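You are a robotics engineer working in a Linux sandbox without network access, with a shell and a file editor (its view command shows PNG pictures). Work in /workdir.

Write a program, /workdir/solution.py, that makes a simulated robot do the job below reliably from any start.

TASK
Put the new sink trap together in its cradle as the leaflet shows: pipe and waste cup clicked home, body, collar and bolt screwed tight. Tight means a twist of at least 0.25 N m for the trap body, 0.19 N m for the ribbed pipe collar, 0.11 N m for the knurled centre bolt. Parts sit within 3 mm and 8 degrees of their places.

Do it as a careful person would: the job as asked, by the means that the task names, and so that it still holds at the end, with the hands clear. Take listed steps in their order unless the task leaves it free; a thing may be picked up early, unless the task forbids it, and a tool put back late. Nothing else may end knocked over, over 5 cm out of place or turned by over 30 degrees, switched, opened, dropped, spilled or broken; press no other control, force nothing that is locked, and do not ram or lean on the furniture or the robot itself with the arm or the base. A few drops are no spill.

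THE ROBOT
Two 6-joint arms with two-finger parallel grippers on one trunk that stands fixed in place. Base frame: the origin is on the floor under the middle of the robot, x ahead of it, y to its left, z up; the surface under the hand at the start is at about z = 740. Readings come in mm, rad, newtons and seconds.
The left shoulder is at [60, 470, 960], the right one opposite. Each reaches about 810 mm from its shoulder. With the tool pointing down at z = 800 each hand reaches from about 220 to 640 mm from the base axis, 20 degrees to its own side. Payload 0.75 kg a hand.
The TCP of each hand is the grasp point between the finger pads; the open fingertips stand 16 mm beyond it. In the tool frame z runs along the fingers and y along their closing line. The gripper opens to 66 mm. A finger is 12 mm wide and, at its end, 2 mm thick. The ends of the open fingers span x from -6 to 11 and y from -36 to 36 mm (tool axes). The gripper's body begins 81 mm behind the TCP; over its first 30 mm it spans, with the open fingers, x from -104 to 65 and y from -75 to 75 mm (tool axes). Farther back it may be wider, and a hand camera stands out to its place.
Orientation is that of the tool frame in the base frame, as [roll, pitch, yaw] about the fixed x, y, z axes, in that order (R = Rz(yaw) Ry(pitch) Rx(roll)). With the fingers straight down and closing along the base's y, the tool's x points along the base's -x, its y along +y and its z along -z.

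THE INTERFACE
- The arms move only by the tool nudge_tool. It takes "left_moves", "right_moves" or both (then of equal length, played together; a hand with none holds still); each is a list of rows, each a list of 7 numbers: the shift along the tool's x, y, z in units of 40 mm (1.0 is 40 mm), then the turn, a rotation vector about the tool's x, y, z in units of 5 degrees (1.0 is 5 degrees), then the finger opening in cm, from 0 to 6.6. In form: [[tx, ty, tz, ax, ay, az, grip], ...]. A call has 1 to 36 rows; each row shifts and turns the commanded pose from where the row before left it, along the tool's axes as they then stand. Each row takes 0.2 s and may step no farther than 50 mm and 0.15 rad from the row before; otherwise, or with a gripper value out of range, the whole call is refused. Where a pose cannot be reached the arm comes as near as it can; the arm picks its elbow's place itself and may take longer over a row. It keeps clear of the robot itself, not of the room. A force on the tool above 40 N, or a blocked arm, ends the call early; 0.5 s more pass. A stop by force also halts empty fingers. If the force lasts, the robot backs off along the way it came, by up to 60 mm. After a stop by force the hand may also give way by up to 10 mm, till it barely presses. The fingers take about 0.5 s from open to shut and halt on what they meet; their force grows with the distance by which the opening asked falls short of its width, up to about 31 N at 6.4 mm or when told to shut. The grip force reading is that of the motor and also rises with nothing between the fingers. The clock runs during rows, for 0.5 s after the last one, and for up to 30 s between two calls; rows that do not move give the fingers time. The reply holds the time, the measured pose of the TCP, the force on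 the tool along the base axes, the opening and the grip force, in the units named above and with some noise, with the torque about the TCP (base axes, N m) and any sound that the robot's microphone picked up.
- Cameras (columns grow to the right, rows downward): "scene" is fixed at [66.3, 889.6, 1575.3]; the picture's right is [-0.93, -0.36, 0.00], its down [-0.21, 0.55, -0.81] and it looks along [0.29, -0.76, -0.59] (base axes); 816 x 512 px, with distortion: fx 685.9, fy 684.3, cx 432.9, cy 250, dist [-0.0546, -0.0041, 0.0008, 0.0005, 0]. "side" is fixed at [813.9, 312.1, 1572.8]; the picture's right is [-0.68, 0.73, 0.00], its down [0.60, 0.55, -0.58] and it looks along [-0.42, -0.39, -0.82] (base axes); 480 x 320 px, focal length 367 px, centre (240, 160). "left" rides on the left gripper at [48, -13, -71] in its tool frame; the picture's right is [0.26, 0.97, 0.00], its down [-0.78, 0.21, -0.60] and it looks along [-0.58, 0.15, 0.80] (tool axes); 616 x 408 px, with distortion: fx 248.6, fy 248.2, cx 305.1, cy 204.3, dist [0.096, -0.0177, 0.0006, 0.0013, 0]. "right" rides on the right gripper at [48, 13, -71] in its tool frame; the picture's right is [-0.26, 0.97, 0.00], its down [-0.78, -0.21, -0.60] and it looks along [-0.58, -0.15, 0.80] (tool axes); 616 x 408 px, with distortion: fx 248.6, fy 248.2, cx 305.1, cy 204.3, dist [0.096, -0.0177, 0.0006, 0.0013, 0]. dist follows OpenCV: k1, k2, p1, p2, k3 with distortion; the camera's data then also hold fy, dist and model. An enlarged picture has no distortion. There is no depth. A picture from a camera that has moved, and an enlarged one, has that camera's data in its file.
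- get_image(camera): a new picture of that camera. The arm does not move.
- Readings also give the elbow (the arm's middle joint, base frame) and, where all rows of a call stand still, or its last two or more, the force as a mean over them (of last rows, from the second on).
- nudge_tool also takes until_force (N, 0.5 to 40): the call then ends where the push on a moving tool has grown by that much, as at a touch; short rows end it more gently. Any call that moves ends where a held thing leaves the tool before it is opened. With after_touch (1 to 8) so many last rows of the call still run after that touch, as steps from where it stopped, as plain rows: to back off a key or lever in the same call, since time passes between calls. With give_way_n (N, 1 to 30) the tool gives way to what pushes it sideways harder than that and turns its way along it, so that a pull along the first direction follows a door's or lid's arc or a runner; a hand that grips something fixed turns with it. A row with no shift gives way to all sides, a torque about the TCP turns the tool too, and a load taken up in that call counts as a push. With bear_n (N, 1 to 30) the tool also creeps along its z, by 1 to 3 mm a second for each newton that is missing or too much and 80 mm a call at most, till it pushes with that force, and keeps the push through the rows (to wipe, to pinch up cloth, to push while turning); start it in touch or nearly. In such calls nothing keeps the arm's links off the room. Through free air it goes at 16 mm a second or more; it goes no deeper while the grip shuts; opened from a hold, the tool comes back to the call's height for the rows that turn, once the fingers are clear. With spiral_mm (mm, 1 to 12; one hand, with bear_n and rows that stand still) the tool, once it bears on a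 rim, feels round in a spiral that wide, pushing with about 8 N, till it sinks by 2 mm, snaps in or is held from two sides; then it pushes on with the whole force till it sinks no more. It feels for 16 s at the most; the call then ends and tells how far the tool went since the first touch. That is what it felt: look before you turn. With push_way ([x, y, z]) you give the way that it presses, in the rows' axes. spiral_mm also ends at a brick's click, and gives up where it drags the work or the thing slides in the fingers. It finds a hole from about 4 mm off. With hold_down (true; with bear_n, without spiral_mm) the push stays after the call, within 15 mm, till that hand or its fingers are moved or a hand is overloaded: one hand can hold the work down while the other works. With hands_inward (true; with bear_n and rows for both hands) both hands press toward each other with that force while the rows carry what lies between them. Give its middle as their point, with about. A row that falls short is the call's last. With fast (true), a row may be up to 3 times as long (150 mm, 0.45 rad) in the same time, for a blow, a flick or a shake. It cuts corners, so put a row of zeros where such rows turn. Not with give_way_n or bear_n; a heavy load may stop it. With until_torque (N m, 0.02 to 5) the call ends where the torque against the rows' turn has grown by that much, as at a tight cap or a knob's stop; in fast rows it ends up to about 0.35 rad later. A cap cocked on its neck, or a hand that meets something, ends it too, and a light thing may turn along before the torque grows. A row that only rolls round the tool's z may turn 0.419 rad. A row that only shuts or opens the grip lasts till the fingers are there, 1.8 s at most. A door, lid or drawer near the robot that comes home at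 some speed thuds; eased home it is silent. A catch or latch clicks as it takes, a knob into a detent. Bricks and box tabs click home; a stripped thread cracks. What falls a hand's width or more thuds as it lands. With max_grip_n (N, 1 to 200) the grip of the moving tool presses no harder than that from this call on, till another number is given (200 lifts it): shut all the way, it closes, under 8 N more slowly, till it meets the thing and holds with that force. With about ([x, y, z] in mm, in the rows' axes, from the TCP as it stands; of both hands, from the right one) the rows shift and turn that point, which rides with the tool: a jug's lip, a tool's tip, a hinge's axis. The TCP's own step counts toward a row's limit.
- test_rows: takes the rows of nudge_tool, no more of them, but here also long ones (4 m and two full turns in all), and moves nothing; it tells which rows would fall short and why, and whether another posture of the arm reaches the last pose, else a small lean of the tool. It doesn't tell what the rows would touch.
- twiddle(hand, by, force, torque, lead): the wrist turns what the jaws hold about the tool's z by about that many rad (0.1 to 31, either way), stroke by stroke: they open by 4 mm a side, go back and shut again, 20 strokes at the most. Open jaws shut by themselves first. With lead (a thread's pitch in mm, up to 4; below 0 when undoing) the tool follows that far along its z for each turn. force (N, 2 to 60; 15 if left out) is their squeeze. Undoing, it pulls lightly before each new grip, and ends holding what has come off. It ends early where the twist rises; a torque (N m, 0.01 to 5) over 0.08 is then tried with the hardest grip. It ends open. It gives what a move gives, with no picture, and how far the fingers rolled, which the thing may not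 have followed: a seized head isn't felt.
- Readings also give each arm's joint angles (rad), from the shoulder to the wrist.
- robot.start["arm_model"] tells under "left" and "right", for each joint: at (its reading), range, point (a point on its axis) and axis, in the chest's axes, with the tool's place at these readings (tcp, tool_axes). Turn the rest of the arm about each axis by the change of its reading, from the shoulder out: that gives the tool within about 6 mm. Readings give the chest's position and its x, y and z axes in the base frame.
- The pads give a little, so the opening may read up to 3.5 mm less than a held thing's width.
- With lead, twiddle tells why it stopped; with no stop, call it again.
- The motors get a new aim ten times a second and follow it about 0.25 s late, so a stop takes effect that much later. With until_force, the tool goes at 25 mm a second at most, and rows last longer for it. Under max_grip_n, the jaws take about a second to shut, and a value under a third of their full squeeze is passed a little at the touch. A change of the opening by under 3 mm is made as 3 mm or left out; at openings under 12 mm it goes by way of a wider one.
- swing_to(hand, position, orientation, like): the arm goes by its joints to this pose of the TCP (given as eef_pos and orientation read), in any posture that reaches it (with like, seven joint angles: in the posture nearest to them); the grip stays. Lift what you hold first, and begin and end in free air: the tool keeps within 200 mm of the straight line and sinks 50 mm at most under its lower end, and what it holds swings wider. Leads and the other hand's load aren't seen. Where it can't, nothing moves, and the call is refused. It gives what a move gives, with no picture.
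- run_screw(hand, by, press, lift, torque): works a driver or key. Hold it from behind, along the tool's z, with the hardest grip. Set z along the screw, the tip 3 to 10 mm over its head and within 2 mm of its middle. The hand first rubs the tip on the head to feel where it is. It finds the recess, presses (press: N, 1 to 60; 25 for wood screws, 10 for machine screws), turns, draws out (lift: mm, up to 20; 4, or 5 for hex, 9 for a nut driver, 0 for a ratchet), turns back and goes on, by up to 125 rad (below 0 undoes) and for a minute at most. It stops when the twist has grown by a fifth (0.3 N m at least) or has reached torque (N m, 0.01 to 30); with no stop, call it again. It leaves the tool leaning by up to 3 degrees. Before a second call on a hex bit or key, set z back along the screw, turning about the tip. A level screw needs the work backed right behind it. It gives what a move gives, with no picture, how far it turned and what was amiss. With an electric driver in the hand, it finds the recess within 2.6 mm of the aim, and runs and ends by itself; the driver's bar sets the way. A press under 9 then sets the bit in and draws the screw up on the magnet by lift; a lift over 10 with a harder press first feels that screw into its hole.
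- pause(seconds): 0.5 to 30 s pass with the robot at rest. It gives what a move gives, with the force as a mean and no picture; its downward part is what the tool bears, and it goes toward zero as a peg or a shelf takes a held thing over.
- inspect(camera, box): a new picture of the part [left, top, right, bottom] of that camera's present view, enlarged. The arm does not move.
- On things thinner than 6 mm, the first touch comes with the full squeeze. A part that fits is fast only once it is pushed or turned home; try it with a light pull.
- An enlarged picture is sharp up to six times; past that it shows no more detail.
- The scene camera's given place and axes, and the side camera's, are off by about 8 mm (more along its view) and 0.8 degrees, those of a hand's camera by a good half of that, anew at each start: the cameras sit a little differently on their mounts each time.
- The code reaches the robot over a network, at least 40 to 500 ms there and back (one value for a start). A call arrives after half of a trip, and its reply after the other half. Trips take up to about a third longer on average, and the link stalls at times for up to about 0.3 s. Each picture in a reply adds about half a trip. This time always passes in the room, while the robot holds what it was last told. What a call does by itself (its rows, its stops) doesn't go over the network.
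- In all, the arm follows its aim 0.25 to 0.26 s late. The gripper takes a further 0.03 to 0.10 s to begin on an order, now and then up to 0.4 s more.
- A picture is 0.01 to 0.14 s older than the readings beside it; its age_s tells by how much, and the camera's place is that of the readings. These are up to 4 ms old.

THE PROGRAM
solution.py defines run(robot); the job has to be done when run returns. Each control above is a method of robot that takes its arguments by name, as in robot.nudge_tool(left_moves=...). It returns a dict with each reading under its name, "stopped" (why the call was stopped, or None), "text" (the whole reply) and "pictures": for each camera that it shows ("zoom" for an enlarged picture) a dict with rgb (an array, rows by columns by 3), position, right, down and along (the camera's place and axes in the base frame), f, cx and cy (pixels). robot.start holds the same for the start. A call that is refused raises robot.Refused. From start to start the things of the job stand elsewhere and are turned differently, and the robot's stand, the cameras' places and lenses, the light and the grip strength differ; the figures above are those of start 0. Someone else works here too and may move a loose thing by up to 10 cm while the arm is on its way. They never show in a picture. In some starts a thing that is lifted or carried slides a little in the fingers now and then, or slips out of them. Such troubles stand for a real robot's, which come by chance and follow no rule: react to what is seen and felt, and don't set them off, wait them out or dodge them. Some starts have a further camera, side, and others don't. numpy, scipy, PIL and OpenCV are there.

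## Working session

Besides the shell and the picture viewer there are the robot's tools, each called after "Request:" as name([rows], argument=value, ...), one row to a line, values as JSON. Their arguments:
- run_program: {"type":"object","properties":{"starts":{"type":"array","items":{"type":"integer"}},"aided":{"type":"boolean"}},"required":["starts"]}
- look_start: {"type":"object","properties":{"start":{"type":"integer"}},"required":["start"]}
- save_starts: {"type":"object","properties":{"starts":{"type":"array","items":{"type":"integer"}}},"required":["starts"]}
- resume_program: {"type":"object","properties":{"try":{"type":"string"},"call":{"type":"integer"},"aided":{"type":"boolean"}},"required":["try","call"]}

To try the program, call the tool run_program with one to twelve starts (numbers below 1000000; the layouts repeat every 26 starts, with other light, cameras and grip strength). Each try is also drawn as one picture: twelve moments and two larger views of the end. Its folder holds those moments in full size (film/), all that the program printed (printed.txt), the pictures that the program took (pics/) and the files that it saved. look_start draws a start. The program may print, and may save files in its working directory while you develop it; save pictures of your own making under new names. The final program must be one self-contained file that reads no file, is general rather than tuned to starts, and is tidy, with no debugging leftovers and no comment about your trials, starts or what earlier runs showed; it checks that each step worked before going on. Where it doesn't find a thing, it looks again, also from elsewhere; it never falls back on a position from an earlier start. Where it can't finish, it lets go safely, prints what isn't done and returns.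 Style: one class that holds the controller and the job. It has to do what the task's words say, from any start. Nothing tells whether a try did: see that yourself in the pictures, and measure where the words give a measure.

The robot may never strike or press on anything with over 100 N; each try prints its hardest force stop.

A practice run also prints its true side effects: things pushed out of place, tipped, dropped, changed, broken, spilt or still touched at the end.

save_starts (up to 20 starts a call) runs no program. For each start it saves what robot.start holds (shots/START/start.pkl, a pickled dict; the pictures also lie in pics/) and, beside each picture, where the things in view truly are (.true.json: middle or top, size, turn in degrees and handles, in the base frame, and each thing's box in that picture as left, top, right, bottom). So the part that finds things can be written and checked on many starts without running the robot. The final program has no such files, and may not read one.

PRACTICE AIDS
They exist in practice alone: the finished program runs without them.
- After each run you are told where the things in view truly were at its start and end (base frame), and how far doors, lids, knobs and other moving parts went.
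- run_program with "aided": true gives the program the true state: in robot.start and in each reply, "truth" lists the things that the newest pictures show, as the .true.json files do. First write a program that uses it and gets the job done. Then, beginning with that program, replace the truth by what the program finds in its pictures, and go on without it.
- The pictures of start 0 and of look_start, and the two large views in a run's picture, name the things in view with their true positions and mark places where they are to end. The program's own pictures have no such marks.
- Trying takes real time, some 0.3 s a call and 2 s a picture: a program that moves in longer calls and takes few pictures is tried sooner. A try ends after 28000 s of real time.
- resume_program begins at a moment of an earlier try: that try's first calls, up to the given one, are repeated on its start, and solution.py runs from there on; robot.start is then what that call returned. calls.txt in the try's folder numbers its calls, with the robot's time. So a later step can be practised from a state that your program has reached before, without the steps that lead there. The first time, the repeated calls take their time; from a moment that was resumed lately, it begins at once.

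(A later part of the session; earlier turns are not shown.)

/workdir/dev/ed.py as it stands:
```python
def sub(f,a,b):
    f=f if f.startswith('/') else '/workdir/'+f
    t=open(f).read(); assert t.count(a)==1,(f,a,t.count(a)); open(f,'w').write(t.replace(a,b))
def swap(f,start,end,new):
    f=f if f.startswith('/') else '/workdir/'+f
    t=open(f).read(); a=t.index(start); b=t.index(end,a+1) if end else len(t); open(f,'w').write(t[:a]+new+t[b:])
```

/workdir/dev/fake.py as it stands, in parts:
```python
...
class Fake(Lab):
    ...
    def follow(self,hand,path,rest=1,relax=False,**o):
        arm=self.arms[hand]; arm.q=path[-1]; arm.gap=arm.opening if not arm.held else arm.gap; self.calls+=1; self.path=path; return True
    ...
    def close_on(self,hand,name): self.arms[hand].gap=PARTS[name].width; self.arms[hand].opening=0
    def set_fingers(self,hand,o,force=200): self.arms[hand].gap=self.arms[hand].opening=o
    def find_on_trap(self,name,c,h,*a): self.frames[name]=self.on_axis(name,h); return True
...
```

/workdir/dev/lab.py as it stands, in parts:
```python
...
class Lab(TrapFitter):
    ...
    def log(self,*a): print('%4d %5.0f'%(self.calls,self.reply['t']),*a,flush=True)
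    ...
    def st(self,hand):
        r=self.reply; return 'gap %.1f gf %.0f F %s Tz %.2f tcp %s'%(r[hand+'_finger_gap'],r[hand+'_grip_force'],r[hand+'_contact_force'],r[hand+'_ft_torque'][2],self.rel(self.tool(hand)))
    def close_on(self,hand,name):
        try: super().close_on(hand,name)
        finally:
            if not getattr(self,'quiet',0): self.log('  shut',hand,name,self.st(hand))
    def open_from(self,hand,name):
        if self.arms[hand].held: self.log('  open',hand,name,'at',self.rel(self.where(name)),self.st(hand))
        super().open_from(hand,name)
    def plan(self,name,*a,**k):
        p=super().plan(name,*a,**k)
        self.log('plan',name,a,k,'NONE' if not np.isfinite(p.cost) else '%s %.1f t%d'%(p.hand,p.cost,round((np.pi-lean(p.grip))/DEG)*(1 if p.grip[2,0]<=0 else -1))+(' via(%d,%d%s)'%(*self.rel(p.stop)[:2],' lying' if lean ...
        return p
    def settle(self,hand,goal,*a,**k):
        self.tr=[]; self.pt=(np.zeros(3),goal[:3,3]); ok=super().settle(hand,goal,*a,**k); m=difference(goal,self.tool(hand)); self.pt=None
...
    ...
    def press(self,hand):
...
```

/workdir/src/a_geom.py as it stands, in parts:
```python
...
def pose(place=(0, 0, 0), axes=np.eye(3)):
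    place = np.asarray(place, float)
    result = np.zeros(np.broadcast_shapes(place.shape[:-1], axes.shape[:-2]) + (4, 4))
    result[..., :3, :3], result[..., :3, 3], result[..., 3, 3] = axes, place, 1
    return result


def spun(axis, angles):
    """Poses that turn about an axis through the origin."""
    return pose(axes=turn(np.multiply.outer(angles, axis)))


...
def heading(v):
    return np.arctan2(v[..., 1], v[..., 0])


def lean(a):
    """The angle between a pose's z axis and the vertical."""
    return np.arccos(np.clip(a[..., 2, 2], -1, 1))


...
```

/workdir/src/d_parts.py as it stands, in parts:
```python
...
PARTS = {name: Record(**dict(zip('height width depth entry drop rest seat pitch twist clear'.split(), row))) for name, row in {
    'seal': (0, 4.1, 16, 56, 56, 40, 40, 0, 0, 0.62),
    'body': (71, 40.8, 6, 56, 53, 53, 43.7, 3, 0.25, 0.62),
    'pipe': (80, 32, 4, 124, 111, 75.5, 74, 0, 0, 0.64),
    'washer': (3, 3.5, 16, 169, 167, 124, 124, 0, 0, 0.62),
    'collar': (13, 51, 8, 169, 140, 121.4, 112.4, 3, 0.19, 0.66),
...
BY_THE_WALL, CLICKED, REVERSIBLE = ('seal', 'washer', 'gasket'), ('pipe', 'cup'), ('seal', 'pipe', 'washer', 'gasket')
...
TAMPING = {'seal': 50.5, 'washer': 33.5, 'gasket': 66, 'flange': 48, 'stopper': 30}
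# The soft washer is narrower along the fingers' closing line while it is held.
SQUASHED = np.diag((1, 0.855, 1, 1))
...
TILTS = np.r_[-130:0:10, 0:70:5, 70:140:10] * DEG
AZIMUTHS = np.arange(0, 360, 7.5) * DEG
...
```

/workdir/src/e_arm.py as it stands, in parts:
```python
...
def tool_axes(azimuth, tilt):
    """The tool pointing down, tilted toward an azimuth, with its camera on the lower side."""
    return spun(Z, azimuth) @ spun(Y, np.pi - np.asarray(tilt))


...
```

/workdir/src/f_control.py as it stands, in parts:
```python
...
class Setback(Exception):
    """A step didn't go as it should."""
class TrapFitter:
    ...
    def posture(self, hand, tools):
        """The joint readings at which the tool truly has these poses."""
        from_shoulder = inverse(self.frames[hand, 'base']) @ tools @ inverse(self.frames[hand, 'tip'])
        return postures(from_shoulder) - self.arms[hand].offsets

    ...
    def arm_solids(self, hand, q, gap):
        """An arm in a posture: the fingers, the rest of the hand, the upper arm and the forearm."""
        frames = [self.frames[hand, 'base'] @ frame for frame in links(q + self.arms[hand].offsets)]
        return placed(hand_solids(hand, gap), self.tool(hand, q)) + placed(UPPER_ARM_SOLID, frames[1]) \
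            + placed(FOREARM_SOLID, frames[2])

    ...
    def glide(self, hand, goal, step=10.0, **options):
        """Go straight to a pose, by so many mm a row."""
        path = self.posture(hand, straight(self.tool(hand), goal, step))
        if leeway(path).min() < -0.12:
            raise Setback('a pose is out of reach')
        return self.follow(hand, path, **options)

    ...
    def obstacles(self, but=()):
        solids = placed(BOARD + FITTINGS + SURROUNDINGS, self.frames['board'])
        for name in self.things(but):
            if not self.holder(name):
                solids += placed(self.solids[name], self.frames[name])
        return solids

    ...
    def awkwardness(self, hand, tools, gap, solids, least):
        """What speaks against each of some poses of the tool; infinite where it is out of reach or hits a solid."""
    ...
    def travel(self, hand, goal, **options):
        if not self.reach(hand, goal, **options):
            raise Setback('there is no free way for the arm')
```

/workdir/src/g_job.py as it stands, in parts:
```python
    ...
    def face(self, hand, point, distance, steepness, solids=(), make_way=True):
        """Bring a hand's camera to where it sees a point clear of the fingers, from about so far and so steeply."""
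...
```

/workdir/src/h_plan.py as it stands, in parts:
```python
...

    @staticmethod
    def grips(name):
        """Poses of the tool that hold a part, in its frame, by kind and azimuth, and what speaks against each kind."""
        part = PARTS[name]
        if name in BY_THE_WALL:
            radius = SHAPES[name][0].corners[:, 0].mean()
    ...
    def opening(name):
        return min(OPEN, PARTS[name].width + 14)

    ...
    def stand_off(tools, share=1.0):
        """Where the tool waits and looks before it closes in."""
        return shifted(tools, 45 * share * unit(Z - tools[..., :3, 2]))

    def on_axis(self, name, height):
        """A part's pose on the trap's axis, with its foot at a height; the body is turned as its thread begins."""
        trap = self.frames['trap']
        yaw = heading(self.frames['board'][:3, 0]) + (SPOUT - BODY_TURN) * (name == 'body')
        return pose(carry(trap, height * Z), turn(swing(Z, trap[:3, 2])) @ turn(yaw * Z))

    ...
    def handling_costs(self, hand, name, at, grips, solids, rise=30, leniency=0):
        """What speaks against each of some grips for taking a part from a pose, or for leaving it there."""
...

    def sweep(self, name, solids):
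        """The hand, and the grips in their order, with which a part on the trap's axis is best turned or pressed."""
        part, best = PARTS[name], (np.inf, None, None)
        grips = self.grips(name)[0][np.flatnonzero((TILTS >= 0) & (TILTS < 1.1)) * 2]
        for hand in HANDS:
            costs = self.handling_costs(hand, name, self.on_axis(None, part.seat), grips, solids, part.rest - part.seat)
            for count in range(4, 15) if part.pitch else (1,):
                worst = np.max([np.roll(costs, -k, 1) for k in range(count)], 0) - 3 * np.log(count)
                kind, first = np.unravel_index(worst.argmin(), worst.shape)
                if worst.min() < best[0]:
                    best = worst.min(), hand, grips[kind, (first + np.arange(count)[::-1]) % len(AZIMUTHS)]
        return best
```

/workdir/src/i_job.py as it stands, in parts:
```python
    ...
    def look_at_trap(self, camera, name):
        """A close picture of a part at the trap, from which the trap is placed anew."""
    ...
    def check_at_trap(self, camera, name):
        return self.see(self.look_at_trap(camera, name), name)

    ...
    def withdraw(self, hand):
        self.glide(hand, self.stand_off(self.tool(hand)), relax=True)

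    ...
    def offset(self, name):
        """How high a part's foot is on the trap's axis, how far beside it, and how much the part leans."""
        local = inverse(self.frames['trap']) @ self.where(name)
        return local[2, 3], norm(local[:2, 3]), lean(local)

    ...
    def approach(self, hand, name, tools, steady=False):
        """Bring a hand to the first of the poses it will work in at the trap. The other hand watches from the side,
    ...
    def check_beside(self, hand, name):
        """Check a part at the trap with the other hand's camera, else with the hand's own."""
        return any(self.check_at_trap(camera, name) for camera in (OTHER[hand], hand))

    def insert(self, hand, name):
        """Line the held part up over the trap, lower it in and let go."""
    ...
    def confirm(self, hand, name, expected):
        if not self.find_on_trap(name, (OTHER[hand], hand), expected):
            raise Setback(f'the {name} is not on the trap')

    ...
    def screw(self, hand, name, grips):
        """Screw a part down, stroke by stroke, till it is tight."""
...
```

```bash
cd /workdir; sed -n 1,260p src/i_job.py
```

```text
    # -------- handling

    def check(self, camera, name):
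        """Whether a close picture shows a part about where it is believed to be."""
        return self.see(self.look(camera, self.corners(name)), name)

    def look_at_trap(self, camera, name):
        """A close picture of a part at the trap, from which the trap is placed anew."""
        points = np.r_[self.corners('trap'), self.corners(name)]
        view = self.look(camera, points[points[:, 2] > self.where(name)[2, 3] - 90], 16)
        self.loosen_board(0.3)
        self.loosen('trap', (0.3, 0.3, 0.05), 0.15)
        if not self.see(view, 'trap') and self.compare(view, 'trap').count > 60:
            self.loosen_board(4)
            self.see(view, 'trap')
        return view

    def check_at_trap(self, camera, name):
        return self.see(self.look_at_trap(camera, name), name)

    def close_on(self, hand, name):
        """Grip a part, and make sure that it is between the fingers."""
        width = PARTS[name].width
        self.set_fingers(hand, 0)
        if not max(width - 4, 1) < self.arms[hand].gap < width + 2:
            raise Setback(f'the fingers did not close on the {name}')

    def release(self, hand):
        """Note that a hand no longer holds its part."""
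        arm = self.arms[hand]
        name, at = arm.held, self.where(arm.held)
        arm.held, self.solids[name] = None, SHAPES[name]
        self.assume(name, at, freedom(1.5, 3, 2 * (name == 'body')))

    def open_from(self, hand, name):
        """Ease off and let go of a part."""
        arm = self.arms[hand]
        if arm.held:
            self.release(hand)
        self.bear(hand, self.tool(hand)[None], 0)
        self.set_fingers(hand, 13 if name in BY_THE_WALL else self.opening(name))
        arm.aim = arm.q + slack(arm.q, arm.sides)

    def withdraw(self, hand):
        self.glide(hand, self.stand_off(self.tool(hand)), relax=True)

    def take(self, hand, name, grip):
        """Pick a part up with a grip, unless a close look shows that it lies otherwise than was planned for."""
        arm = self.arms[hand]
        arm.opening = self.opening(name)
        self.travel(hand, self.stand_off(self.frames[name] @ grip), rest=2)
        self.loosen(name, (2, 2, 0.5), 1 if lean(self.frames[name]) < 2 * DEG else 5, 3 * (name == 'body'))
        for share in (0.35, 0):
            if not self.check(hand, name):
                raise Setback(f'the {name} is not where it was')
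            if not np.isfinite(self.handling_costs(hand, name, self.frames[name], grip[None], self.obstacles([name]))[0]):
                return
            self.glide(hand, self.stand_off(self.frames[name] @ grip, share), 8, rest=2)
        if not self.settle(hand, self.frames[name] @ grip):
            raise Setback(f'the fingers did not get round the {name}')
        self.close_on(hand, name)
        self.assume(name, inverse(self.tool(hand)) @ self.frames[name], freedom(1.5, 4, 3 * (name == 'body')))
        arm.held = name
        if name == 'washer':
            self.solids[name] = placed(SHAPES[name], inverse(self.frames[name]) @ SQUASHED @ self.frames[name])
        self.glide(hand, shifted(self.tool(hand), 30 * Z))
        if not self.check(hand, name):
            raise Setback(f'the {name} did not come up')

    def placing(self, hand, name, at=None):
        """The turn about its own axis with which the held part is best brought to a pose or onto the trap, and what
        speaks against it."""
        part, rise = PARTS[name], 30
        if at is None:
            at, rise = self.on_axis(name, part.drop + 1.5), part.entry - part.drop + 20
        spins = spun(Z, np.r_[0, 3, -3] * DEG if name == 'body' else AZIMUTHS)
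        costs = self.handling_costs(hand, name, at, spins @ inverse(self.frames[name]), self.obstacles(), rise, leniency=3)
        best = 0 if name == 'body' and np.isfinite(costs[0]) else costs.argmin()
        return Record(spin=spins[best], cost=costs[best])

    def put_down(self, hand, name, planned=None):
        """Set the held part down on the board, in the pose planned for it or in the one that suits best."""
        at = planned
        if at is None or not np.isfinite(self.placing(hand, name, at).cost):
            at = min(self.stops(name), key=lambda stop: self.placing(hand, name, stop).cost, default=None)
        if at is None or not np.isfinite(self.placing(hand, name, at).cost):
            raise Setback(f'there is no place for the {name}')
        at = at @ self.placing(hand, name, at).spin
        self.travel(hand, shifted(at, 25 * Z) @ inverse(self.frames[name]), rest=2)
        self.loosen(name, 0.5, 2, 1 * (name == 'body'))
        self.see(self.look(hand), 'board')
        if not self.check(hand, name):
            raise Setback(f'the {name} has left the hand')
        self.glide(hand, shifted(at, 7 * Z) @ inverse(self.frames[name]), 5)
        foot = self.where(name)[:3, 3] - (self.corners(name)[:, 2].min() - BOARD_Z + 1) * Z
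        self.lower(hand, self.frames[name][:3, 3], foot, 20)
        self.open_from(hand, name)
        self.withdraw(hand)
        if not self.check(hand, name):
            raise Setback(f'the {name} did not stay where it was put')

    def fetch(self, name, aside=False):
        """Get a part into a hand so that it can be fitted, or only set it aside."""
        stop = None
        for _ in range(10):
            hand = self.holder(name)
            if hand and not aside and stop is None and np.isfinite(self.placing(hand, name).cost):
                return
            if hand:
                self.put_down(hand, name, stop)
                if aside:
                    return
            if name not in self.frames:
                raise Setback(f'the {name} is not to be found')
            plan = self.plan(name, aside)
            if plan.cost > HARD and not aside and self.unblock(name, plan.cost):
                continue
            if not np.isfinite(plan.cost):
                raise Setback(f'there is no way to take the {name}')
            stop = plan.stop
            self.take(plan.hand, name, plan.grip)
        raise Setback(f'the {name} could not be taken')

    def set_aside(self, name):
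        self.persist(name, lambda: self.fetch(name, aside=True))

    def unblock(self, name, cost):
        """Set aside a neighbour that makes a part hard to handle, if there is one."""
        places = np.array([self.where(thing)[:2, 3] for thing in (name, 'trap')])
        for other in self.things(but=[name, 'trap']):
            if norm(self.where(other)[:2, 3] - places).min() < 130 and \
                    self.plan(name, ignored=[other]).cost < cost - 2 * DETOUR and self.plan(other, aside=True).cost < cost:
                self.set_aside(other)
                return True
        return False

    def clear_the_way(self):
        """While the trap is still low, set aside what the spout would hit and what would be hard to get at later."""
        for name in list(PARTS)[2:]:
            if name in self.frames:
                corners = carry(inverse(self.frames['trap']), self.corners(name))
                hit = ((norm(corners[:, :2]) < 74) & (corners[:, 2] > 55)).any()
                cost = np.inf if hit else self.plan(name, ignored=parts_before(name), ahead=True).cost
                if cost > HARD and self.plan(name, aside=True).cost < cost - DETOUR:
                    self.set_aside(name)

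    # -------- fitting

    def offset(self, name):
        """How high a part's foot is on the trap's axis, how far beside it, and how much the part leans."""
        local = inverse(self.frames['trap']) @ self.where(name)
        return local[2, 3], norm(local[:2, 3]), lean(local)

    def engaged(self, name):
        height, beside, tilt = self.offset(name)
        return beside < 6 and tilt < 25 * DEG and PARTS[name].seat - 4 < height < PARTS[name].entry + 12

    def seated(self, name):
        height, beside, tilt = self.offset(name)
        return abs(height - PARTS[name].seat) < 1.3 and beside < 2.5 and tilt < 2.5 * DEG

    def approach(self, hand, name, tools, steady=False):
        """Bring a hand to the first of the poses it will work in at the trap. The other hand watches from the side,
        or holds the cup steady."""
        self.travel(hand, tools[0], rest=2, relax=True)
        busy = [solid for q in self.posture(hand, np.array(tools)) for solid in self.arm_solids(hand, q, OPEN)]
        if steady:
            self.hold_cup(OTHER[hand], busy)
        else:
            self.face(OTHER[hand], self.on_axis(name, PARTS[name].drop)[:3, 3], 260, 17 * DEG, busy, make_way=False)

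    def hold_cup(self, hand, busy):
        """Grip the cup from the side, since it would turn along with the bolt."""
        grips, kinds = self.grips('cup')
        solids = self.obstacles(['trap']) + self.trap_before('cup') + busy

        def tools():
            return self.on_axis('cup', PARTS['cup'].seat - 2) @ grips

        costs = kinds + self.handling_costs(hand, 'cup', self.on_axis('cup', PARTS['cup'].seat - 2), grips, solids, 0)
        if not np.isfinite(costs.min()):
            raise Setback('there is no room to hold the cup')
        best = np.unravel_index(costs.argmin(), costs.shape)
        self.arms[hand].opening = OPEN
        self.travel(hand, self.stand_off(tools()[best]), make_way=False, rest=2)
        self.look_at_trap(hand, 'trap')
        self.glide(hand, tools()[best], 8, rest=2)
        self.settle(hand, tools()[best])
        self.close_on(hand, 'cup')
        self.follow(hand, self.arms[hand].q[None], rest=0, relax=True)

    def check_beside(self, hand, name):
        """Check a part at the trap with the other hand's camera, else with the hand's own."""
        return any(self.check_at_trap(camera, name) for camera in (OTHER[hand], hand))

    def insert(self, hand, name):
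        """Line the held part up over the trap, lower it in and let go."""
        part, watcher = PARTS[name], OTHER[hand]
        spin = self.placing(hand, name).spin

        def tool_at(height):
            return self.on_axis(name, height) @ spin @ inverse(self.frames[name])

        def lower_to(height, gate):
            return self.lower(hand, self.frames[name][:3, 3], self.on_axis(name, height)[:3, 3], gate)

        self.approach(hand, name, [tool_at(part.entry + 24), tool_at(part.drop), self.stand_off(tool_at(part.entry))])
        for _ in range(4):
            self.loosen(name, 1, 3, 2 * (name == 'body'))
            if not any([self.check_at_trap(camera, name) for camera in (hand, watcher)]):
                raise Setback(f'the {name} has left the hand')
            self.glide(hand, tool_at(part.entry + 8), 5, rest=2)
            self.loosen(name, 0.2, 0.3)
            self.check_beside(hand, name)
            if name in BY_THE_WALL:
                # The fingertips have to stay above the rim, or they would push it over as they open.
                tips = carry(inverse(self.frames[name]), [(-2, 0, 16), (8, 0, 16)])[:, 2].min()
                lower_to(part.entry + 1.2 - tips, 0)
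                break
            height = max(part.drop, part.entry - 6)
            lower_to(height, part.entry - height)
            self.loosen(name, 0.7, 2)
            if self.check_beside(hand, name) and self.offset(name)[0] < part.entry - 1.5 and self.offset(name)[1] < 3:
                lower_to(part.drop, 99)
                break
            self.glide(hand, shifted(self.tool(hand), 22 * Z), 5, rest=2)
        else:
            raise Setback(f'the {name} does not go in')
        self.open_from(hand, name)
        self.withdraw(hand)
        self.confirm(hand, name, part.rest)

    def confirm(self, hand, name, expected):
        if not self.find_on_trap(name, (OTHER[hand], hand), expected):
            raise Setback(f'the {name} is not on the trap')

    def find_on_trap(self, name, cameras, expected, least=0.45):
        """Whether a part is on the trap, and how far it has gone onto it."""
        part = PARTS[name]
        yaw = spun(Z, heading(self.where(name)[:3, 0]) - heading(self.on_axis(name, 0)[:3, 0]))
        self.assume(name, self.on_axis(name, expected) @ yaw, freedom((0.7, 0.7, 1), 1, 4 * (name == 'body')))
        views = [self.look_at_trap(camera, name) for camera in cameras]
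        trials = []
        for height in np.r_[expected, np.arange(part.seat, part.entry + 4, 7)]:
            self.assume(name, self.on_axis(name, height) @ yaw,
                        freedom((1, 1, 3.5), 6, 6 * (name == 'body')) * (0.4 if height == expected else 1))
            found = self.compare(views[0], name)
            self.assume(name, found.pose, freedom(0.7, 1.5, 3 * (name == 'body')))
            trials.append(((found.score + self.compare(views[1], name).score) / 2, found.pose))
            if trials[-1][0] > part.clear:
                break
        self.assume(name, max(trials, key=lambda trial: trial[0])[1], freedom(0.7, 1.5, 3 * (name == 'body')))
        return any([self.see(view, name, least) for view in views]) and self.engaged(name)

    def tamp(self, name, wider):
        """Push a part that hangs askew down to its seat with both fingertips, opened wider than usual by so much.
        The gasket can only catch on the cup's flat rim, and is pinched into line with the cup instead."""
        part, top, up = PARTS[name], SHAPES[name][0].corners[:, 1].max(), self.where(name)[:3, 2]
        pinch, gap = name == 'gasket', min(TAMPING[name] + wider, OPEN)
```

```bash
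cd /workdir; sed -n 260,470p src/i_job.py; cat dev/lab.py; cat /tmp/t4.py; cat solution.py
```

```text
        pinch, gap = name == 'gasket', min(TAMPING[name] + wider, OPEN)
        tips = np.array([3, 0, 10] if pinch else [8, 0, 16])
        poses = spun(Z, AZIMUTHS) @ tool_axes(0, np.arange(10, 56, 5)[:, None] * DEG) @ pose(-tips)

        def ends():
            return self.on_axis(None, self.offset(name)[0] + top + 15), self.on_axis(None, part.seat + (0 if pinch else top + 1))

        high, low = ends()
        costs = np.array([sum(self.awkwardness(hand, at @ poses, min(gap + 6, OPEN), self.obstacles([name]), -2)
                              for at in (high, low)) for hand in HANDS])
        costs += 12 * ((low @ poses)[..., :3, 1] @ unit(np.cross(Z, up))) ** 2
        if not np.isfinite(costs.min()):
            raise Setback(f'there is no room to work on the {name}')
        side, *index = np.unravel_index(costs.argmin(), costs.shape)
        hand, tool = HANDS[side], poses[tuple(index)]
        self.arms[hand].opening = gap
        self.approach(hand, name, [shifted(high @ tool, 15 * Z), low @ tool, self.stand_off(high @ tool)])
        self.check_at_trap(hand, name)
        high, low = ends()
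        self.glide(hand, high @ tool, 5, rest=2)
        self.lower(hand, tips, low[:3, 3], high[2, 3] - low[2, 3] - 8)
        if pinch:
            self.set_fingers(hand, 0, 8)
            self.set_fingers(hand, OPEN)
        self.glide(hand, high @ tool, 5)
        self.withdraw(hand)
        self.confirm(hand, name, part.seat)

    def press(self, hand):
        """Push a gripped part home, a little harder each time, till it clicks."""
        goal = shifted(self.tool(hand), -1.5 * Z)
        for force in range(4, 28, 2):
            self.bear(hand, np.array([goal, goal]), force)
            if self.clicked:
                break
        self.bear(hand, np.array([goal, goal]), np.array([force / 2, 1]))
        return self.clicked

    def stroke(self, hand, name, angle, idle, careful):
        """Turn a gripped part clockwise by an angle; whether two readings in a row showed it tight on the way.
        Idle collects the torques of turning freely."""
        part, start, at = PARTS[name], self.tool(hand), self.on_axis(name, self.offset(name)[0])
        done, twists, enough = 0.0, [0.0, 0.0], part.twist + SURPLUS
        self.bear(hand, start[None], 4)
        while (done < angle - 1e-6 or twists[-1] > enough) and min(twists[-2:]) <= enough:
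            step = (0.5 if twists[-1] > enough else 3 if twists[-1] > 0.08 else 7.5) * DEG if careful else angle - done
            angles = -np.linspace(done, done + step, int(step / (6 * DEG)) + 2)[1:]
            path = [shifted(turned(start, a * at[:3, 2], at[:3, 3]), part.pitch * a / (2 * np.pi) * Z) for a in angles]
            if not self.bear(hand, np.array(path), 4):
                raise Setback(f'the hand was held up while turning the {name}')
            done += step
            torque = self.reply[hand + '_ft_torque'][2]
            twists.append(torque - np.median(idle))
            if twists[-1] < 0.06:
                idle.append(torque)
        change = turn_vector(self.tool(hand) @ inverse(start))[2]
        self.frames[name] = self.frames[name] @ pose(part.pitch * change / (2 * np.pi) * Z, turn(change * Z))
        self.loosen(name, 0.15, 0.2, 2 * (name == 'body'))
        return min(twists[-2:]) > enough

    def screw(self, hand, name, grips):
        """Screw a part down, stroke by stroke, till it is tight."""
        part, idle, angle = PARTS[name], [IDLE_TORQUE] * 2, (len(grips) - 1) * AZIMUTHS[1]
        for count in range(int(1.6 * (part.rest - part.seat) / part.pitch * 2 * np.pi / angle) + 6):
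            left = self.offset(name)[0] - part.seat - part.pitch * angle / (2 * np.pi)
            if self.stroke(hand, name, angle, idle, careful=left < 0.4 + 0.27 * part.pitch):
                return True
            self.open_from(hand, name)
            tools = self.on_axis(None, self.offset(name)[0]) @ grips[::-1]
            self.follow(hand, self.posture(hand, tools), rest=2)
            if count % 3 == 1:
                self.loosen(name, (0.2, 0.2, 0.6), 0.3)
                if not self.check_beside(hand, name):
                    raise Setback(f'the {name} is not on its thread')
            self.close_on(hand, name)
        return False

    def fasten(self, name):
        """Take a part that rests on the trap, and click it home or screw it tight."""
        _, hand, grips = self.sweep(name, self.obstacles([name]))
        if not hand:
            raise Setback(f'there is no room to work on the {name}')
        at, steady = self.on_axis(None, self.offset(name)[0]), name == 'bolt'
        self.arms[hand].opening = self.opening(name)
        self.approach(hand, name, np.r_[self.stand_off(at @ grips[[0, -1]]), at @ grips[::3]], steady)
        self.check_at_trap(hand, name)
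        tool = self.on_axis(None, self.offset(name)[0]) @ grips[0]
        self.glide(hand, tool, 8, rest=2)
        self.settle(hand, tool)
        self.close_on(hand, name)
        self.fast = self.press(hand) if name in CLICKED else self.screw(hand, name, grips)
        for busy, thing in [(hand, name), (OTHER[hand], 'cup')][:1 + steady]:
            self.open_from(busy, thing)
            self.withdraw(busy)
        self.confirm(hand, name, PARTS[name].seat)
        if not self.fast:
            raise Setback(f'the {name} did not become fast')

    def join(self, name):
        """Make a part that sits in its place a piece of the trap."""
        if not self.seated(name):
            self.fast = self.clicked
            raise Setback(f'the {name} is not in its place')
        yaw = heading((inverse(self.frames['trap']) @ self.frames.pop(name))[:3, 0])
        self.solids['trap'] = self.solids['trap'] + placed(SHAPES[name], pose(PARTS[name].seat * Z, turn(yaw * Z)))
        self.done.append(name)
        self.fast = self.clicked = False

    def install(self, name):
        """Do whatever is still to be done about a part."""
        if name not in self.frames or self.holder(name) or not self.engaged(name):
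            self.fast = self.clicked = False
            self.fetch(name)
            self.insert(self.holder(name), name)
        if name in TAMPING:
            for wider in (0, 1.5, -1):
                if not self.seated(name):
                    self.tamp(name, wider)
        elif not self.fast:
            self.fasten(name)
        self.join(name)

    # -------- setbacks, and the job as a whole

    def back_off(self, hand):
        """Let go of what a hand doesn't carry, and draw it back from whatever it is close to."""
        arm = self.arms[hand]
        if arm.held and arm.gap < max(PARTS[arm.held].width - 8, 1):
            self.release(hand)
        if not arm.held and arm.opening == 0:
            self.bear(hand, self.tool(hand)[None], 0)
            self.set_fingers(hand, arm.gap + 12)
        if self.room(hand, arm.q[None]).min() < 15:
            tool = self.tool(hand)
            self.glide(hand, shifted(tool, 35 * Z) if arm.held else self.stand_off(tool), relax=True)

    def regain(self, hand, name):
        """Place a part anew that may have slid in the fingers; if it can't be made out there, lay it on the board."""
        for shift, tilt in ((2, 5), (4, 12), (8, 25)):
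            self.loosen(name, shift, tilt, tilt * (name == 'body'))
            if self.check(hand, name):
                return
        for stop in sorted(self.stops(name), key=lambda stop: self.placing(hand, name, stop).cost)[:3]:
            if self.reach(hand, shifted(stop, 15 * Z) @ self.placing(hand, name, stop).spin @ inverse(self.frames[name])):
                self.open_from(hand, name)
                self.withdraw(hand)
                return

    def recover(self, name):
        """Get the hands clear after a setback, and see where the part in question is now."""
        for hand in HANDS:
            self.back_off(hand)
        if self.holder(name):
            self.regain(self.holder(name), name)
        if self.holder(name):
            return
        if name in self.frames and name not in self.done and parts_before(name) == self.done and self.offset(name)[1] < 60:
            last = self.frames[name]
            for hand, steepness in zip(HANDS, (20, 35)):
                self.face(hand, self.on_axis(name, PARTS[name].drop)[:3, 3], 260, steepness * DEG)
            if self.find_on_trap(name, HANDS, PARTS[name].rest, PARTS[name].clear - 0.08):
                return
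            self.frames[name] = last
        self.find(name)

    def persist(self, name, step):
        """Take a step with a part, and try again from wherever a setback leaves it."""
        for attempt in range(8):
            try:
                if attempt:
                    self.recover(name)
                return step()
            except (Setback, self.robot.Refused) as setback:
                print(f'Setback: {setback}.')
        raise Setback(f'the {name} could not be dealt with')

    def stand_down(self):
        """Put down what is held, and take the hands clear."""
        for hand, arm in self.arms.items():
            try:
                self.back_off(hand)
                if arm.held:
                    self.put_down(hand, arm.held)
                self.travel(hand, PARKED[hand], relax=True)
            except (Setback, self.robot.Refused) as setback:
                print(f'The {hand} hand is not parked: {setback}.')

    def work(self):
        try:
            self.find_board()
            self.survey(SEARCH_ORDER)
            self.clear_the_way()
            for name in PARTS:
                self.persist(name, lambda: self.install(name))
        except (Setback, self.robot.Refused) as setback:
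            print(f'Giving up: {setback}.')
        self.stand_down()
        missing = [name for name in PARTS if name not in self.done]
        print('Not done: ' + ', '.join(missing) + '.' if missing else 'The trap is put together.')


def run(robot):
    TrapFitter(robot).work()
"""Development helpers: a subclass with logging."""
from common import *
import re,traceback
NM={'red bowl seal':'seal','blue pipe washer':'washer','black waste gasket':'gasket','trap bowl':'trap','trap body':'body','tail pipe':'pipe','ribbed pipe collar':'collar','waste cup':'cup','waste flange':'flange','knurled centre bolt':'bolt','domed stopper':'stopper','teal trap board':'board'}
def layout(s): return {NM.get(k,k):t for k,t in truth(s%26).items()}
class Lab(TrapFitter):
    n=0; pictures=True; calls=0
    def log(self,*a): print('%4d %5.0f'%(self.calls,self.reply['t']),*a,flush=True)
    def rel(self,T): return carry(inverse(self.frames['board']),T[:3,3]).round(1)
    def compare(self,view,name):
        self.last=f=super().compare(view,name); return f
    def see(self,view,name,*a,**k):
        ok=super().see(view,name,*a,**k); f=self.last; T=self.where(name)
        self.log('  see' if ok else '  MISS',name,view.camera,'%.2f n%d st%.1f'%(f.score,f.count,f.strain),'at',T[:3,3].round(1) if name=='board' else self.rel(T),'tilt',(T[:2,2]/DEG).round(1),'yaw %.1f'%(heading(T[:3,0])/DEG) if name in('body','board','trap') else '','#%d'%(self.n+1))
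        self.shot(view,[name],('' if ok else 'MISS ')+name); return ok
    def shot(self,view,names,text=''):
        self.n+=1
        if not self.pictures: return
        self.orient(view); im=draw(view,[placed(self.solids[n],self.seen_at(n,view)) for n in names],self.in_the_way(view,names[0]),text=' '*12+text,spacing=7)
        cv2.imwrite('dbg_%03d.jpg'%self.n,im)
    def take_in(self,reply):
        super().take_in(reply)
        if self.tz is not None: self.tz.append(reply)
        if reply is not self.robot.start:
            self.calls+=1; extra=[l for l in reply['text'].split('\n') if l and not l.startswith(('left_','right_','t:','chest','left joints','right joints','stops so far'))]
            if extra: self.log('  !',*extra)
    def look(self,*a,**k):
        self.calls+=1; return super().look(*a,**k)
    def state(self):
        d={k:v for k,v in vars(self).items() if k not in('robot','last')}
        for v in d['first_views'].values(): v.cache={}
        return d
    def save(self,path,**more): pickle.dump(dict(self.state(),**more),open(path,'wb'))
    @classmethod
    def resume(cls,robot,path):
        L=cls.__new__(cls); vars(L).update(pickle.load(open(path,'rb'))); L.robot=robot or Record(start=None)
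        L.solids.update({k:v for k,v in SHAPES.items() if not L.holder(k)}); return L
    def st(self,hand):
        r=self.reply; return 'gap %.1f gf %.0f F %s Tz %.2f tcp %s'%(r[hand+'_finger_gap'],r[hand+'_grip_force'],r[hand+'_contact_force'],r[hand+'_ft_torque'][2],self.rel(self.tool(hand)))
    def close_on(self,hand,name):
        try: super().close_on(hand,name)
        finally:
            if not getattr(self,'quiet',0): self.log('  shut',hand,name,self.st(hand))
    def open_from(self,hand,name):
        if self.arms[hand].held: self.log('  open',hand,name,'at',self.rel(self.where(name)),self.st(hand))
        super().open_from(hand,name)
    def plan(self,name,*a,**k):
        p=super().plan(name,*a,**k)
        self.log('plan',name,a,k,'NONE' if not np.isfinite(p.cost) else '%s %.1f t%d'%(p.hand,p.cost,round((np.pi-lean(p.grip))/DEG)*(1 if p.grip[2,0]<=0 else -1))+(' via(%d,%d%s)'%(*self.rel(p.stop)[:2],' lying' if lean(p.stop)>.5 else '') if p.stop is not None else ''))
        return p
    def settle(self,hand,goal,*a,**k):
        self.tr=[]; self.pt=(np.zeros(3),goal[:3,3]); ok=super().settle(hand,goal,*a,**k); m=difference(goal,self.tool(hand)); self.pt=None
        self.log('  settle',ok,' '.join(self.tr),m[:3].round(1),'%.1fdeg'%(norm(m[3:])/DEG)); return ok
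    def stroke(self,hand,name,angle,idle,careful):
        self.quiet=1; self.tz=[]; t=super().stroke(hand,name,angle,idle,careful); T=self.where(name)
        self.log('  stroke',name,'%.0f'%(angle/DEG),'z %.1f'%self.offset(name)[0],'yaw %.0f'%(heading(T[:3,0])/DEG),'gap',self.arms[hand].gap,' '.join('%d'%round(100*r[hand+'_ft_torque'][2]) for r in self.tz[1:]),'idle %.2f'%np.median(idle),t); self.tz=None; return t
    tz=None; clicked=fast=False
    def install(self,name):
        self.quiet=0; self.tries=getattr(self,'tries',0)+1; self.save('at_%04d_%s.pkl'%(self.calls,name)); self.log('=====',name); super().install(name)
    def recover(self,name):
        self.save('at_%04d_%s_recover.pkl'%(self.calls,name)); self.log('RECOVER',name); super().recover(name)
    def set_aside(self,name): self.log('ASIDE',name); super().set_aside(name)
    def hold_cup(self,hand,busy):
        super().hold_cup(hand,busy); self.log('  hold',hand,self.tool(hand)[:3,2])
    def reach(self,hand,goal,*a,**k):
        ok=super().reach(hand,goal,*a,**k)
        if not ok: self.log('  NOWAY',hand,self.rel(goal))
        return ok
    def join(self,name):
        self.quiet=0; self.log('join',name,np.round(self.offset(name),2)); super().join(name)
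    def recognise(self,name,views,spots):
        self.trials=[]; ok=super().recognise(name,views,spots); self.log('recognise',name,ok,' '.join(self.trials[:6]),len(self.trials)); return ok
    def try_out(self,name,at,views):
        r=super().try_out(name,at,views); getattr(self,'trials',[]).append('%.2f@(%d,%d)T%d'%(r.score,*self.rel(r.pose)[:2],lean(r.pose)/DEG)); return r
    def press(self,hand):
        c=self.calls; ok=super().press(hand); self.log('  press',ok,2+2*(self.calls-c-1),'N',self.st(hand)); return ok
    def lower(self,hand,point,goal,gate):
        self.tr=[]; self.pt=(point,goal); r=super().lower(hand,point,goal,gate); self.pt=None
        e=carry(self.tool(hand),point)-goal
        self.log('  lower gate %.1f:'%gate,' '.join(self.tr),'-> %.1f/%.1f'%(norm(e[:2]),e[2]),'F',self.reply[hand+'_contact_force'],'gap',self.arms[hand].gap); return r
    pt=None
    def steer(self,hand,shift):
        if self.pt: e=carry(self.tool(hand),self.pt[0])-self.pt[1]; self.tr.append('%.1f/%.1f'%(norm(e[:2]),e[2]))
        super().steer(hand,shift)
    def tamp(self,name,wider):
        self.log('tamp',name,np.round(self.offset(name),2)); super().tamp(name,wider)
import sys; sys.path.insert(0,'/workdir/dev')
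from fake import *
L=Fake.resume(None,'/workdir/runs/056_start10/before_bolt.pkl')
L.frames['bolt']=pose(L.frames['bolt'][:3,3])
L.install('bolt'); L.install('stopper')
import sys; sys.path.insert(0,'/workdir/dev')
from res import *
def job(L):
    L.frames['bolt']=pose(L.frames['bolt'][:3,3]); rest(L)
def run(robot): go(robot,'056_*/before_bolt.pkl',job)
```

```bash
cd /workdir; cat dev/ed.py; cat > /tmp/e1.py <<'EOF'
import sys; sys.path.insert(0,'/workdir/dev')
from ed import *
H='/workdir/src/h_plan.py'; J='/workdir/src/i_job.py'; D='/workdir/src/d_parts.py'
sub(H,'''    def sweep(self, name, solids):
        """The hand, and the grips in their order, with which a part on the trap's axis is best turned or pressed."""
        part, best = PARTS[name], (np.inf, None, None)
        grips = self.grips(name)[0][np.flatnonzero((TILTS >= 0) & (TILTS < 1.1)) * 2]
        for hand in HANDS:
            costs = self.handling_costs(hand, name, self.on_axis(None, part.seat), grips, solids, part.rest - part.seat)
            for count in range(4, 15) if part.pitch else (1,):
                worst = np.max([np.roll(costs, -k, 1) for k in range(count)], 0) - 3 * np.log(count)
                kind, first = np.unravel_index(worst.argmin(), worst.shape)
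                if worst.min() < best[0]:
                    best = worst.min(), hand, grips[kind, (first + np.arange(count)[::-1]) % len(AZIMUTHS)]
        return best
''','''    def sweep(self, hand, name):
        """The grips, in their order, with which a hand best turns or presses a part on the trap's axis. The cup would
        turn along with the bolt, so for that the other hand gets a hold on the cup's neck."""
        part, solids, best = PARTS[name], self.obstacles([name]), Record(cost=np.inf, hand=hand, hold=None)
        grips, helping = self.grips(name)[0][np.flatnonzero((TILTS >= 0) & (TILTS < 1.1)) * 2], 0
        if name == 'bolt':
            holds = spun(Z, AZIMUTHS) @ tool_axes(0, np.arange(60, 91, 5)[:, None] * DEG) @ pose((-3, 0, -7))
            tools = self.on_axis(None, NECK.height) @ holds
            costs = self.awkwardness(OTHER[hand], tools, NECK.width + 4, solids, 0) \\
                + self.awkwardness(OTHER[hand], self.backed(tools, 50), OPEN, solids, 3)
            index = np.unravel_index(costs.argmin(), costs.shape)
            best.hold, helping = holds[index], 0.5 * costs[index]
            solids += self.arm_solids(OTHER[hand], self.posture(OTHER[hand], tools[index]), NECK.width)
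        costs = self.handling_costs(hand, name, self.on_axis(None, part.seat), grips, solids, part.rest - part.seat) + helping
        for count in range(4, 15) if part.pitch else (1,):
            worst = np.max([np.roll(costs, -k, 1) for k in range(count)], 0) - 3 * np.log(count)
            kind, first = np.unravel_index(worst.argmin(), worst.shape)
            if worst.min() < best.cost:
                best.cost, best.grips = worst.min(), grips[kind, (first + np.arange(count)[::-1]) % len(AZIMUTHS)]
        return best
''')
sub(H,'''    def on_axis(self, name, height):''','''    @staticmethod
    def backed(tools, by):
        return tools @ pose(-by * Z)

    def on_axis(self, name, height):''')
sub(D,'''# The soft washer''','''# Where the cup is held steady: its neck's height above the board, and its width.
NECK = Record(height=160, width=41)
# The soft washer''')
swap(J,'''    def approach(self, hand, name, tools, steady=False):''','''    def check_beside(''','''    def approach(self, hand, name, tools):
        """Bring a hand to the first of the poses it will work in at the trap, and the other to watch from the side."""
        self.travel(hand, tools[0], rest=2, relax=True)
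        busy = [solid for q in self.posture(hand, np.array(tools)) for solid in self.arm_solids(hand, q, OPEN)]
        self.face(OTHER[hand], self.on_axis(name, PARTS[name].drop)[:3, 3], 260, 17 * DEG, busy, make_way=False)

    def hold_cup(self, hand, hold):
        """Grip the cup's neck from the side."""
        def tool():
            return self.on_axis(None, NECK.height) @ hold

        self.arms[hand].opening = OPEN
        self.travel(hand, self.backed(tool(), 50), rest=2)
        for back in (20, 0):
            self.look_at_trap(hand, 'trap')
            self.glide(hand, self.backed(tool(), back), 8, rest=2)
        self.settle(hand, tool())
        self.set_fingers(hand, 0)
        if abs(self.arms[hand].gap - NECK.width + 1) > 3:
            raise Setback('the fingers did not close on the cup')
        self.follow(hand, self.arms[hand].q[None], rest=0, relax=True)

    def free_cup(self, hand):
        self.set_fingers(hand, OPEN)
        self.glide(hand, self.backed(self.tool(hand), 50), relax=True)

''')
swap(J,'''        _, hand, grips = self.sweep(name, self.obstacles([name]))''','''        self.confirm(hand, name, PARTS[name].seat)
        if not self.fast''','''        plan = min((self.sweep(hand, name) for hand in HANDS), key=lambda plan: plan.cost)
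        if not np.isfinite(plan.cost):
            raise Setback(f'there is no room to work on the {name}')
        hand, grips, at = plan.hand, plan.grips, self.on_axis(None, self.offset(name)[0])
        self.arms[hand].opening = self.opening(name)
        if plan.hold is None:
            self.approach(hand, name, np.r_[self.stand_off(at @ grips[[0, -1]]), at @ grips[::3]])
        else:
            self.hold_cup(OTHER[hand], plan.hold)
            self.travel(hand, self.stand_off(at @ grips[0]), make_way=False, rest=2)
        self.check_at_trap(hand, name)
        tool = self.on_axis(None, self.offset(name)[0]) @ grips[0]
        self.glide(hand, tool, 8, rest=2)
        self.settle(hand, tool)
        self.close_on(hand, name)
        self.fast = self.press(hand) if name in CLICKED else self.screw(hand, name, grips)
        self.open_from(hand, name)
        self.withdraw(hand)
        if plan.hold is not None:
            self.free_cup(OTHER[hand])
''')
sub('/workdir/dev/lab.py','''    def hold_cup(self,hand,busy):
        super().hold_cup(hand,busy); self.log('  hold',hand,self.tool(hand)[:3,2])''','''    def hold_cup(self,hand,hold):
        super().hold_cup(hand,hold); self.log('  hold',hand,self.tool(hand)[:3,2],self.st(hand))
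    def sweep(self,hand,name):
        p=super().sweep(hand,name); self.log('  sweep',hand,'%.1f'%p.cost,'' if not np.isfinite(p.cost) else '%d t%.0f az%.0f'%(len(p.grips),180-lean(p.grips[0])/DEG,heading(p.grips[0][:3,2])/DEG)); return p''')
sub('/workdir/dev/fake.py','''    def set_fingers(self,hand,o,force=200): self.arms[hand].gap=self.arms[hand].opening=o''','''    def set_fingers(self,hand,o,force=200): self.arms[hand].opening=o; self.arms[hand].gap=o or 41''')
EOF
python /tmp/e1.py; python /tmp/t4.py
```

```text
def sub(f,a,b):
    f=f if f.startswith('/') else '/workdir/'+f
    t=open(f).read(); assert t.count(a)==1,(f,a,t.count(a)); open(f,'w').write(t.replace(a,b))
def swap(f,start,end,new):
    f=f if f.startswith('/') else '/workdir/'+f
    t=open(f).read(); a=t.index(start); b=t.index(end,a+1) if end else len(t); open(f,'w').write(t[:a]+new+t[b:])
 536   783 ===== bolt
 536   783 plan bolt (False,) {} right 4.0 t55
 543   783   open right bolt at [ -1.6  -1.8 183.8] gap 66.0 gf 0 F [1.9, 3.4, 0.9] Tz 0.00 tcp [ -5.1  -6.5 224.4]
 544   783   sweep left -2.2 8 t45 az-52
 544   783   sweep right -1.5 8 t60 az75
 548   783   hold right [ 0.85  0.5  -0.17] gap 66.0 gf 0 F [1.9, 3.4, 0.9] Tz 0.00 tcp [ -7.1  -4.9 164.4]
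 550   783   sweep left 8 t45
 552   783 join bolt [176.7   0.    0. ]
 552   783 ===== stopper
 552   783 plan stopper (False,) {} left 2.8 t35
 560   783   open left stopper at [ -1.7  -1.9 208.3] gap 66.0 gf 0 F [0.5, 0.0, 0.0] Tz -0.02 tcp [ -3.6  -0.1 232.6]
 561   783 join stopper [204.7   0.    0. ]
```

Request:
resume_program(try="056_start10", call=536)

```text
start 10: the program ran to its end; ended at 2044 s after 881 calls; force stops 0; side effects: none; picture: runs/058_start10/film.png
truly, at the start (base frame, mm): red bowl seal middle [400.0, 235.0, 761.0], turned -90.0 degrees; blue pipe washer middle [535.0, 255.0, 762.0], turned -90.0 degrees; black waste gasket middle [395.0, -80.0, 761.0], turned -90.0 degrees; waste flange middle [445.0, -233.0, 757.0], turned 144.0 degrees; domed stopper middle [604.0, 139.0, 761.0], turned -177.0 degrees; trap body middle [334.0, 380.0, 790.0], turned 3.0 degrees; tail pipe middle [620.0, 258.0, 797.0], turned 10.0 degrees; ribbed pipe collar middle [407.0, 139.0, 761.0], turned -26.0 degrees; waste cup middle [324.0, 52.0, 773.0], turned 164.0 degrees; knurled centre bolt middle [587.0, 7.0, 770.0], turned -99.0 degrees; trap bowl middle [525.0, 95.0, 778.0], turned -90.0 degrees; teal trap board middle [480.0, 95.0, 755.0], turned -90.0 degrees
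truly, at the end (base frame, mm): red bowl seal middle [524.0, 95.0, 792.0], turned -26.0 degrees; black waste gasket middle [539.0, 103.0, 957.0], turned -45.0 degrees; waste flange middle [537.0, 104.0, 955.0], turned 173.0 degrees; domed stopper middle [604.0, 139.0, 761.0], turned -177.0 degrees; trap body middle [525.0, 81.0, 834.0], turned -87.0 degrees; tail pipe middle [524.0, 95.0, 872.0], turned -16.0 degrees; ribbed pipe collar middle [524.0, 95.0, 874.0], turned 24.0 degrees; waste cup middle [532.0, 100.0, 935.0], turned -135.0 degrees; knurled centre bolt middle [538.0, 104.0, 956.0], turned -117.0 degrees
resume (np.float64(1.2049999999999743), '/workdir/runs/056_start10/before_bolt.pkl')
8 done; Setback: the bolt is not in its place. Setback: there is no free way for the arm. Setback: the bolt is not to be found. Setback: the bolt is not to be found. Setback: the bolt is not to be found. Setback: the bolt is not to be found. Setback: the bolt is not to be found. Setback: the bolt is not to be found. SETBACK the bolt could not be dealt with cpu 174
```

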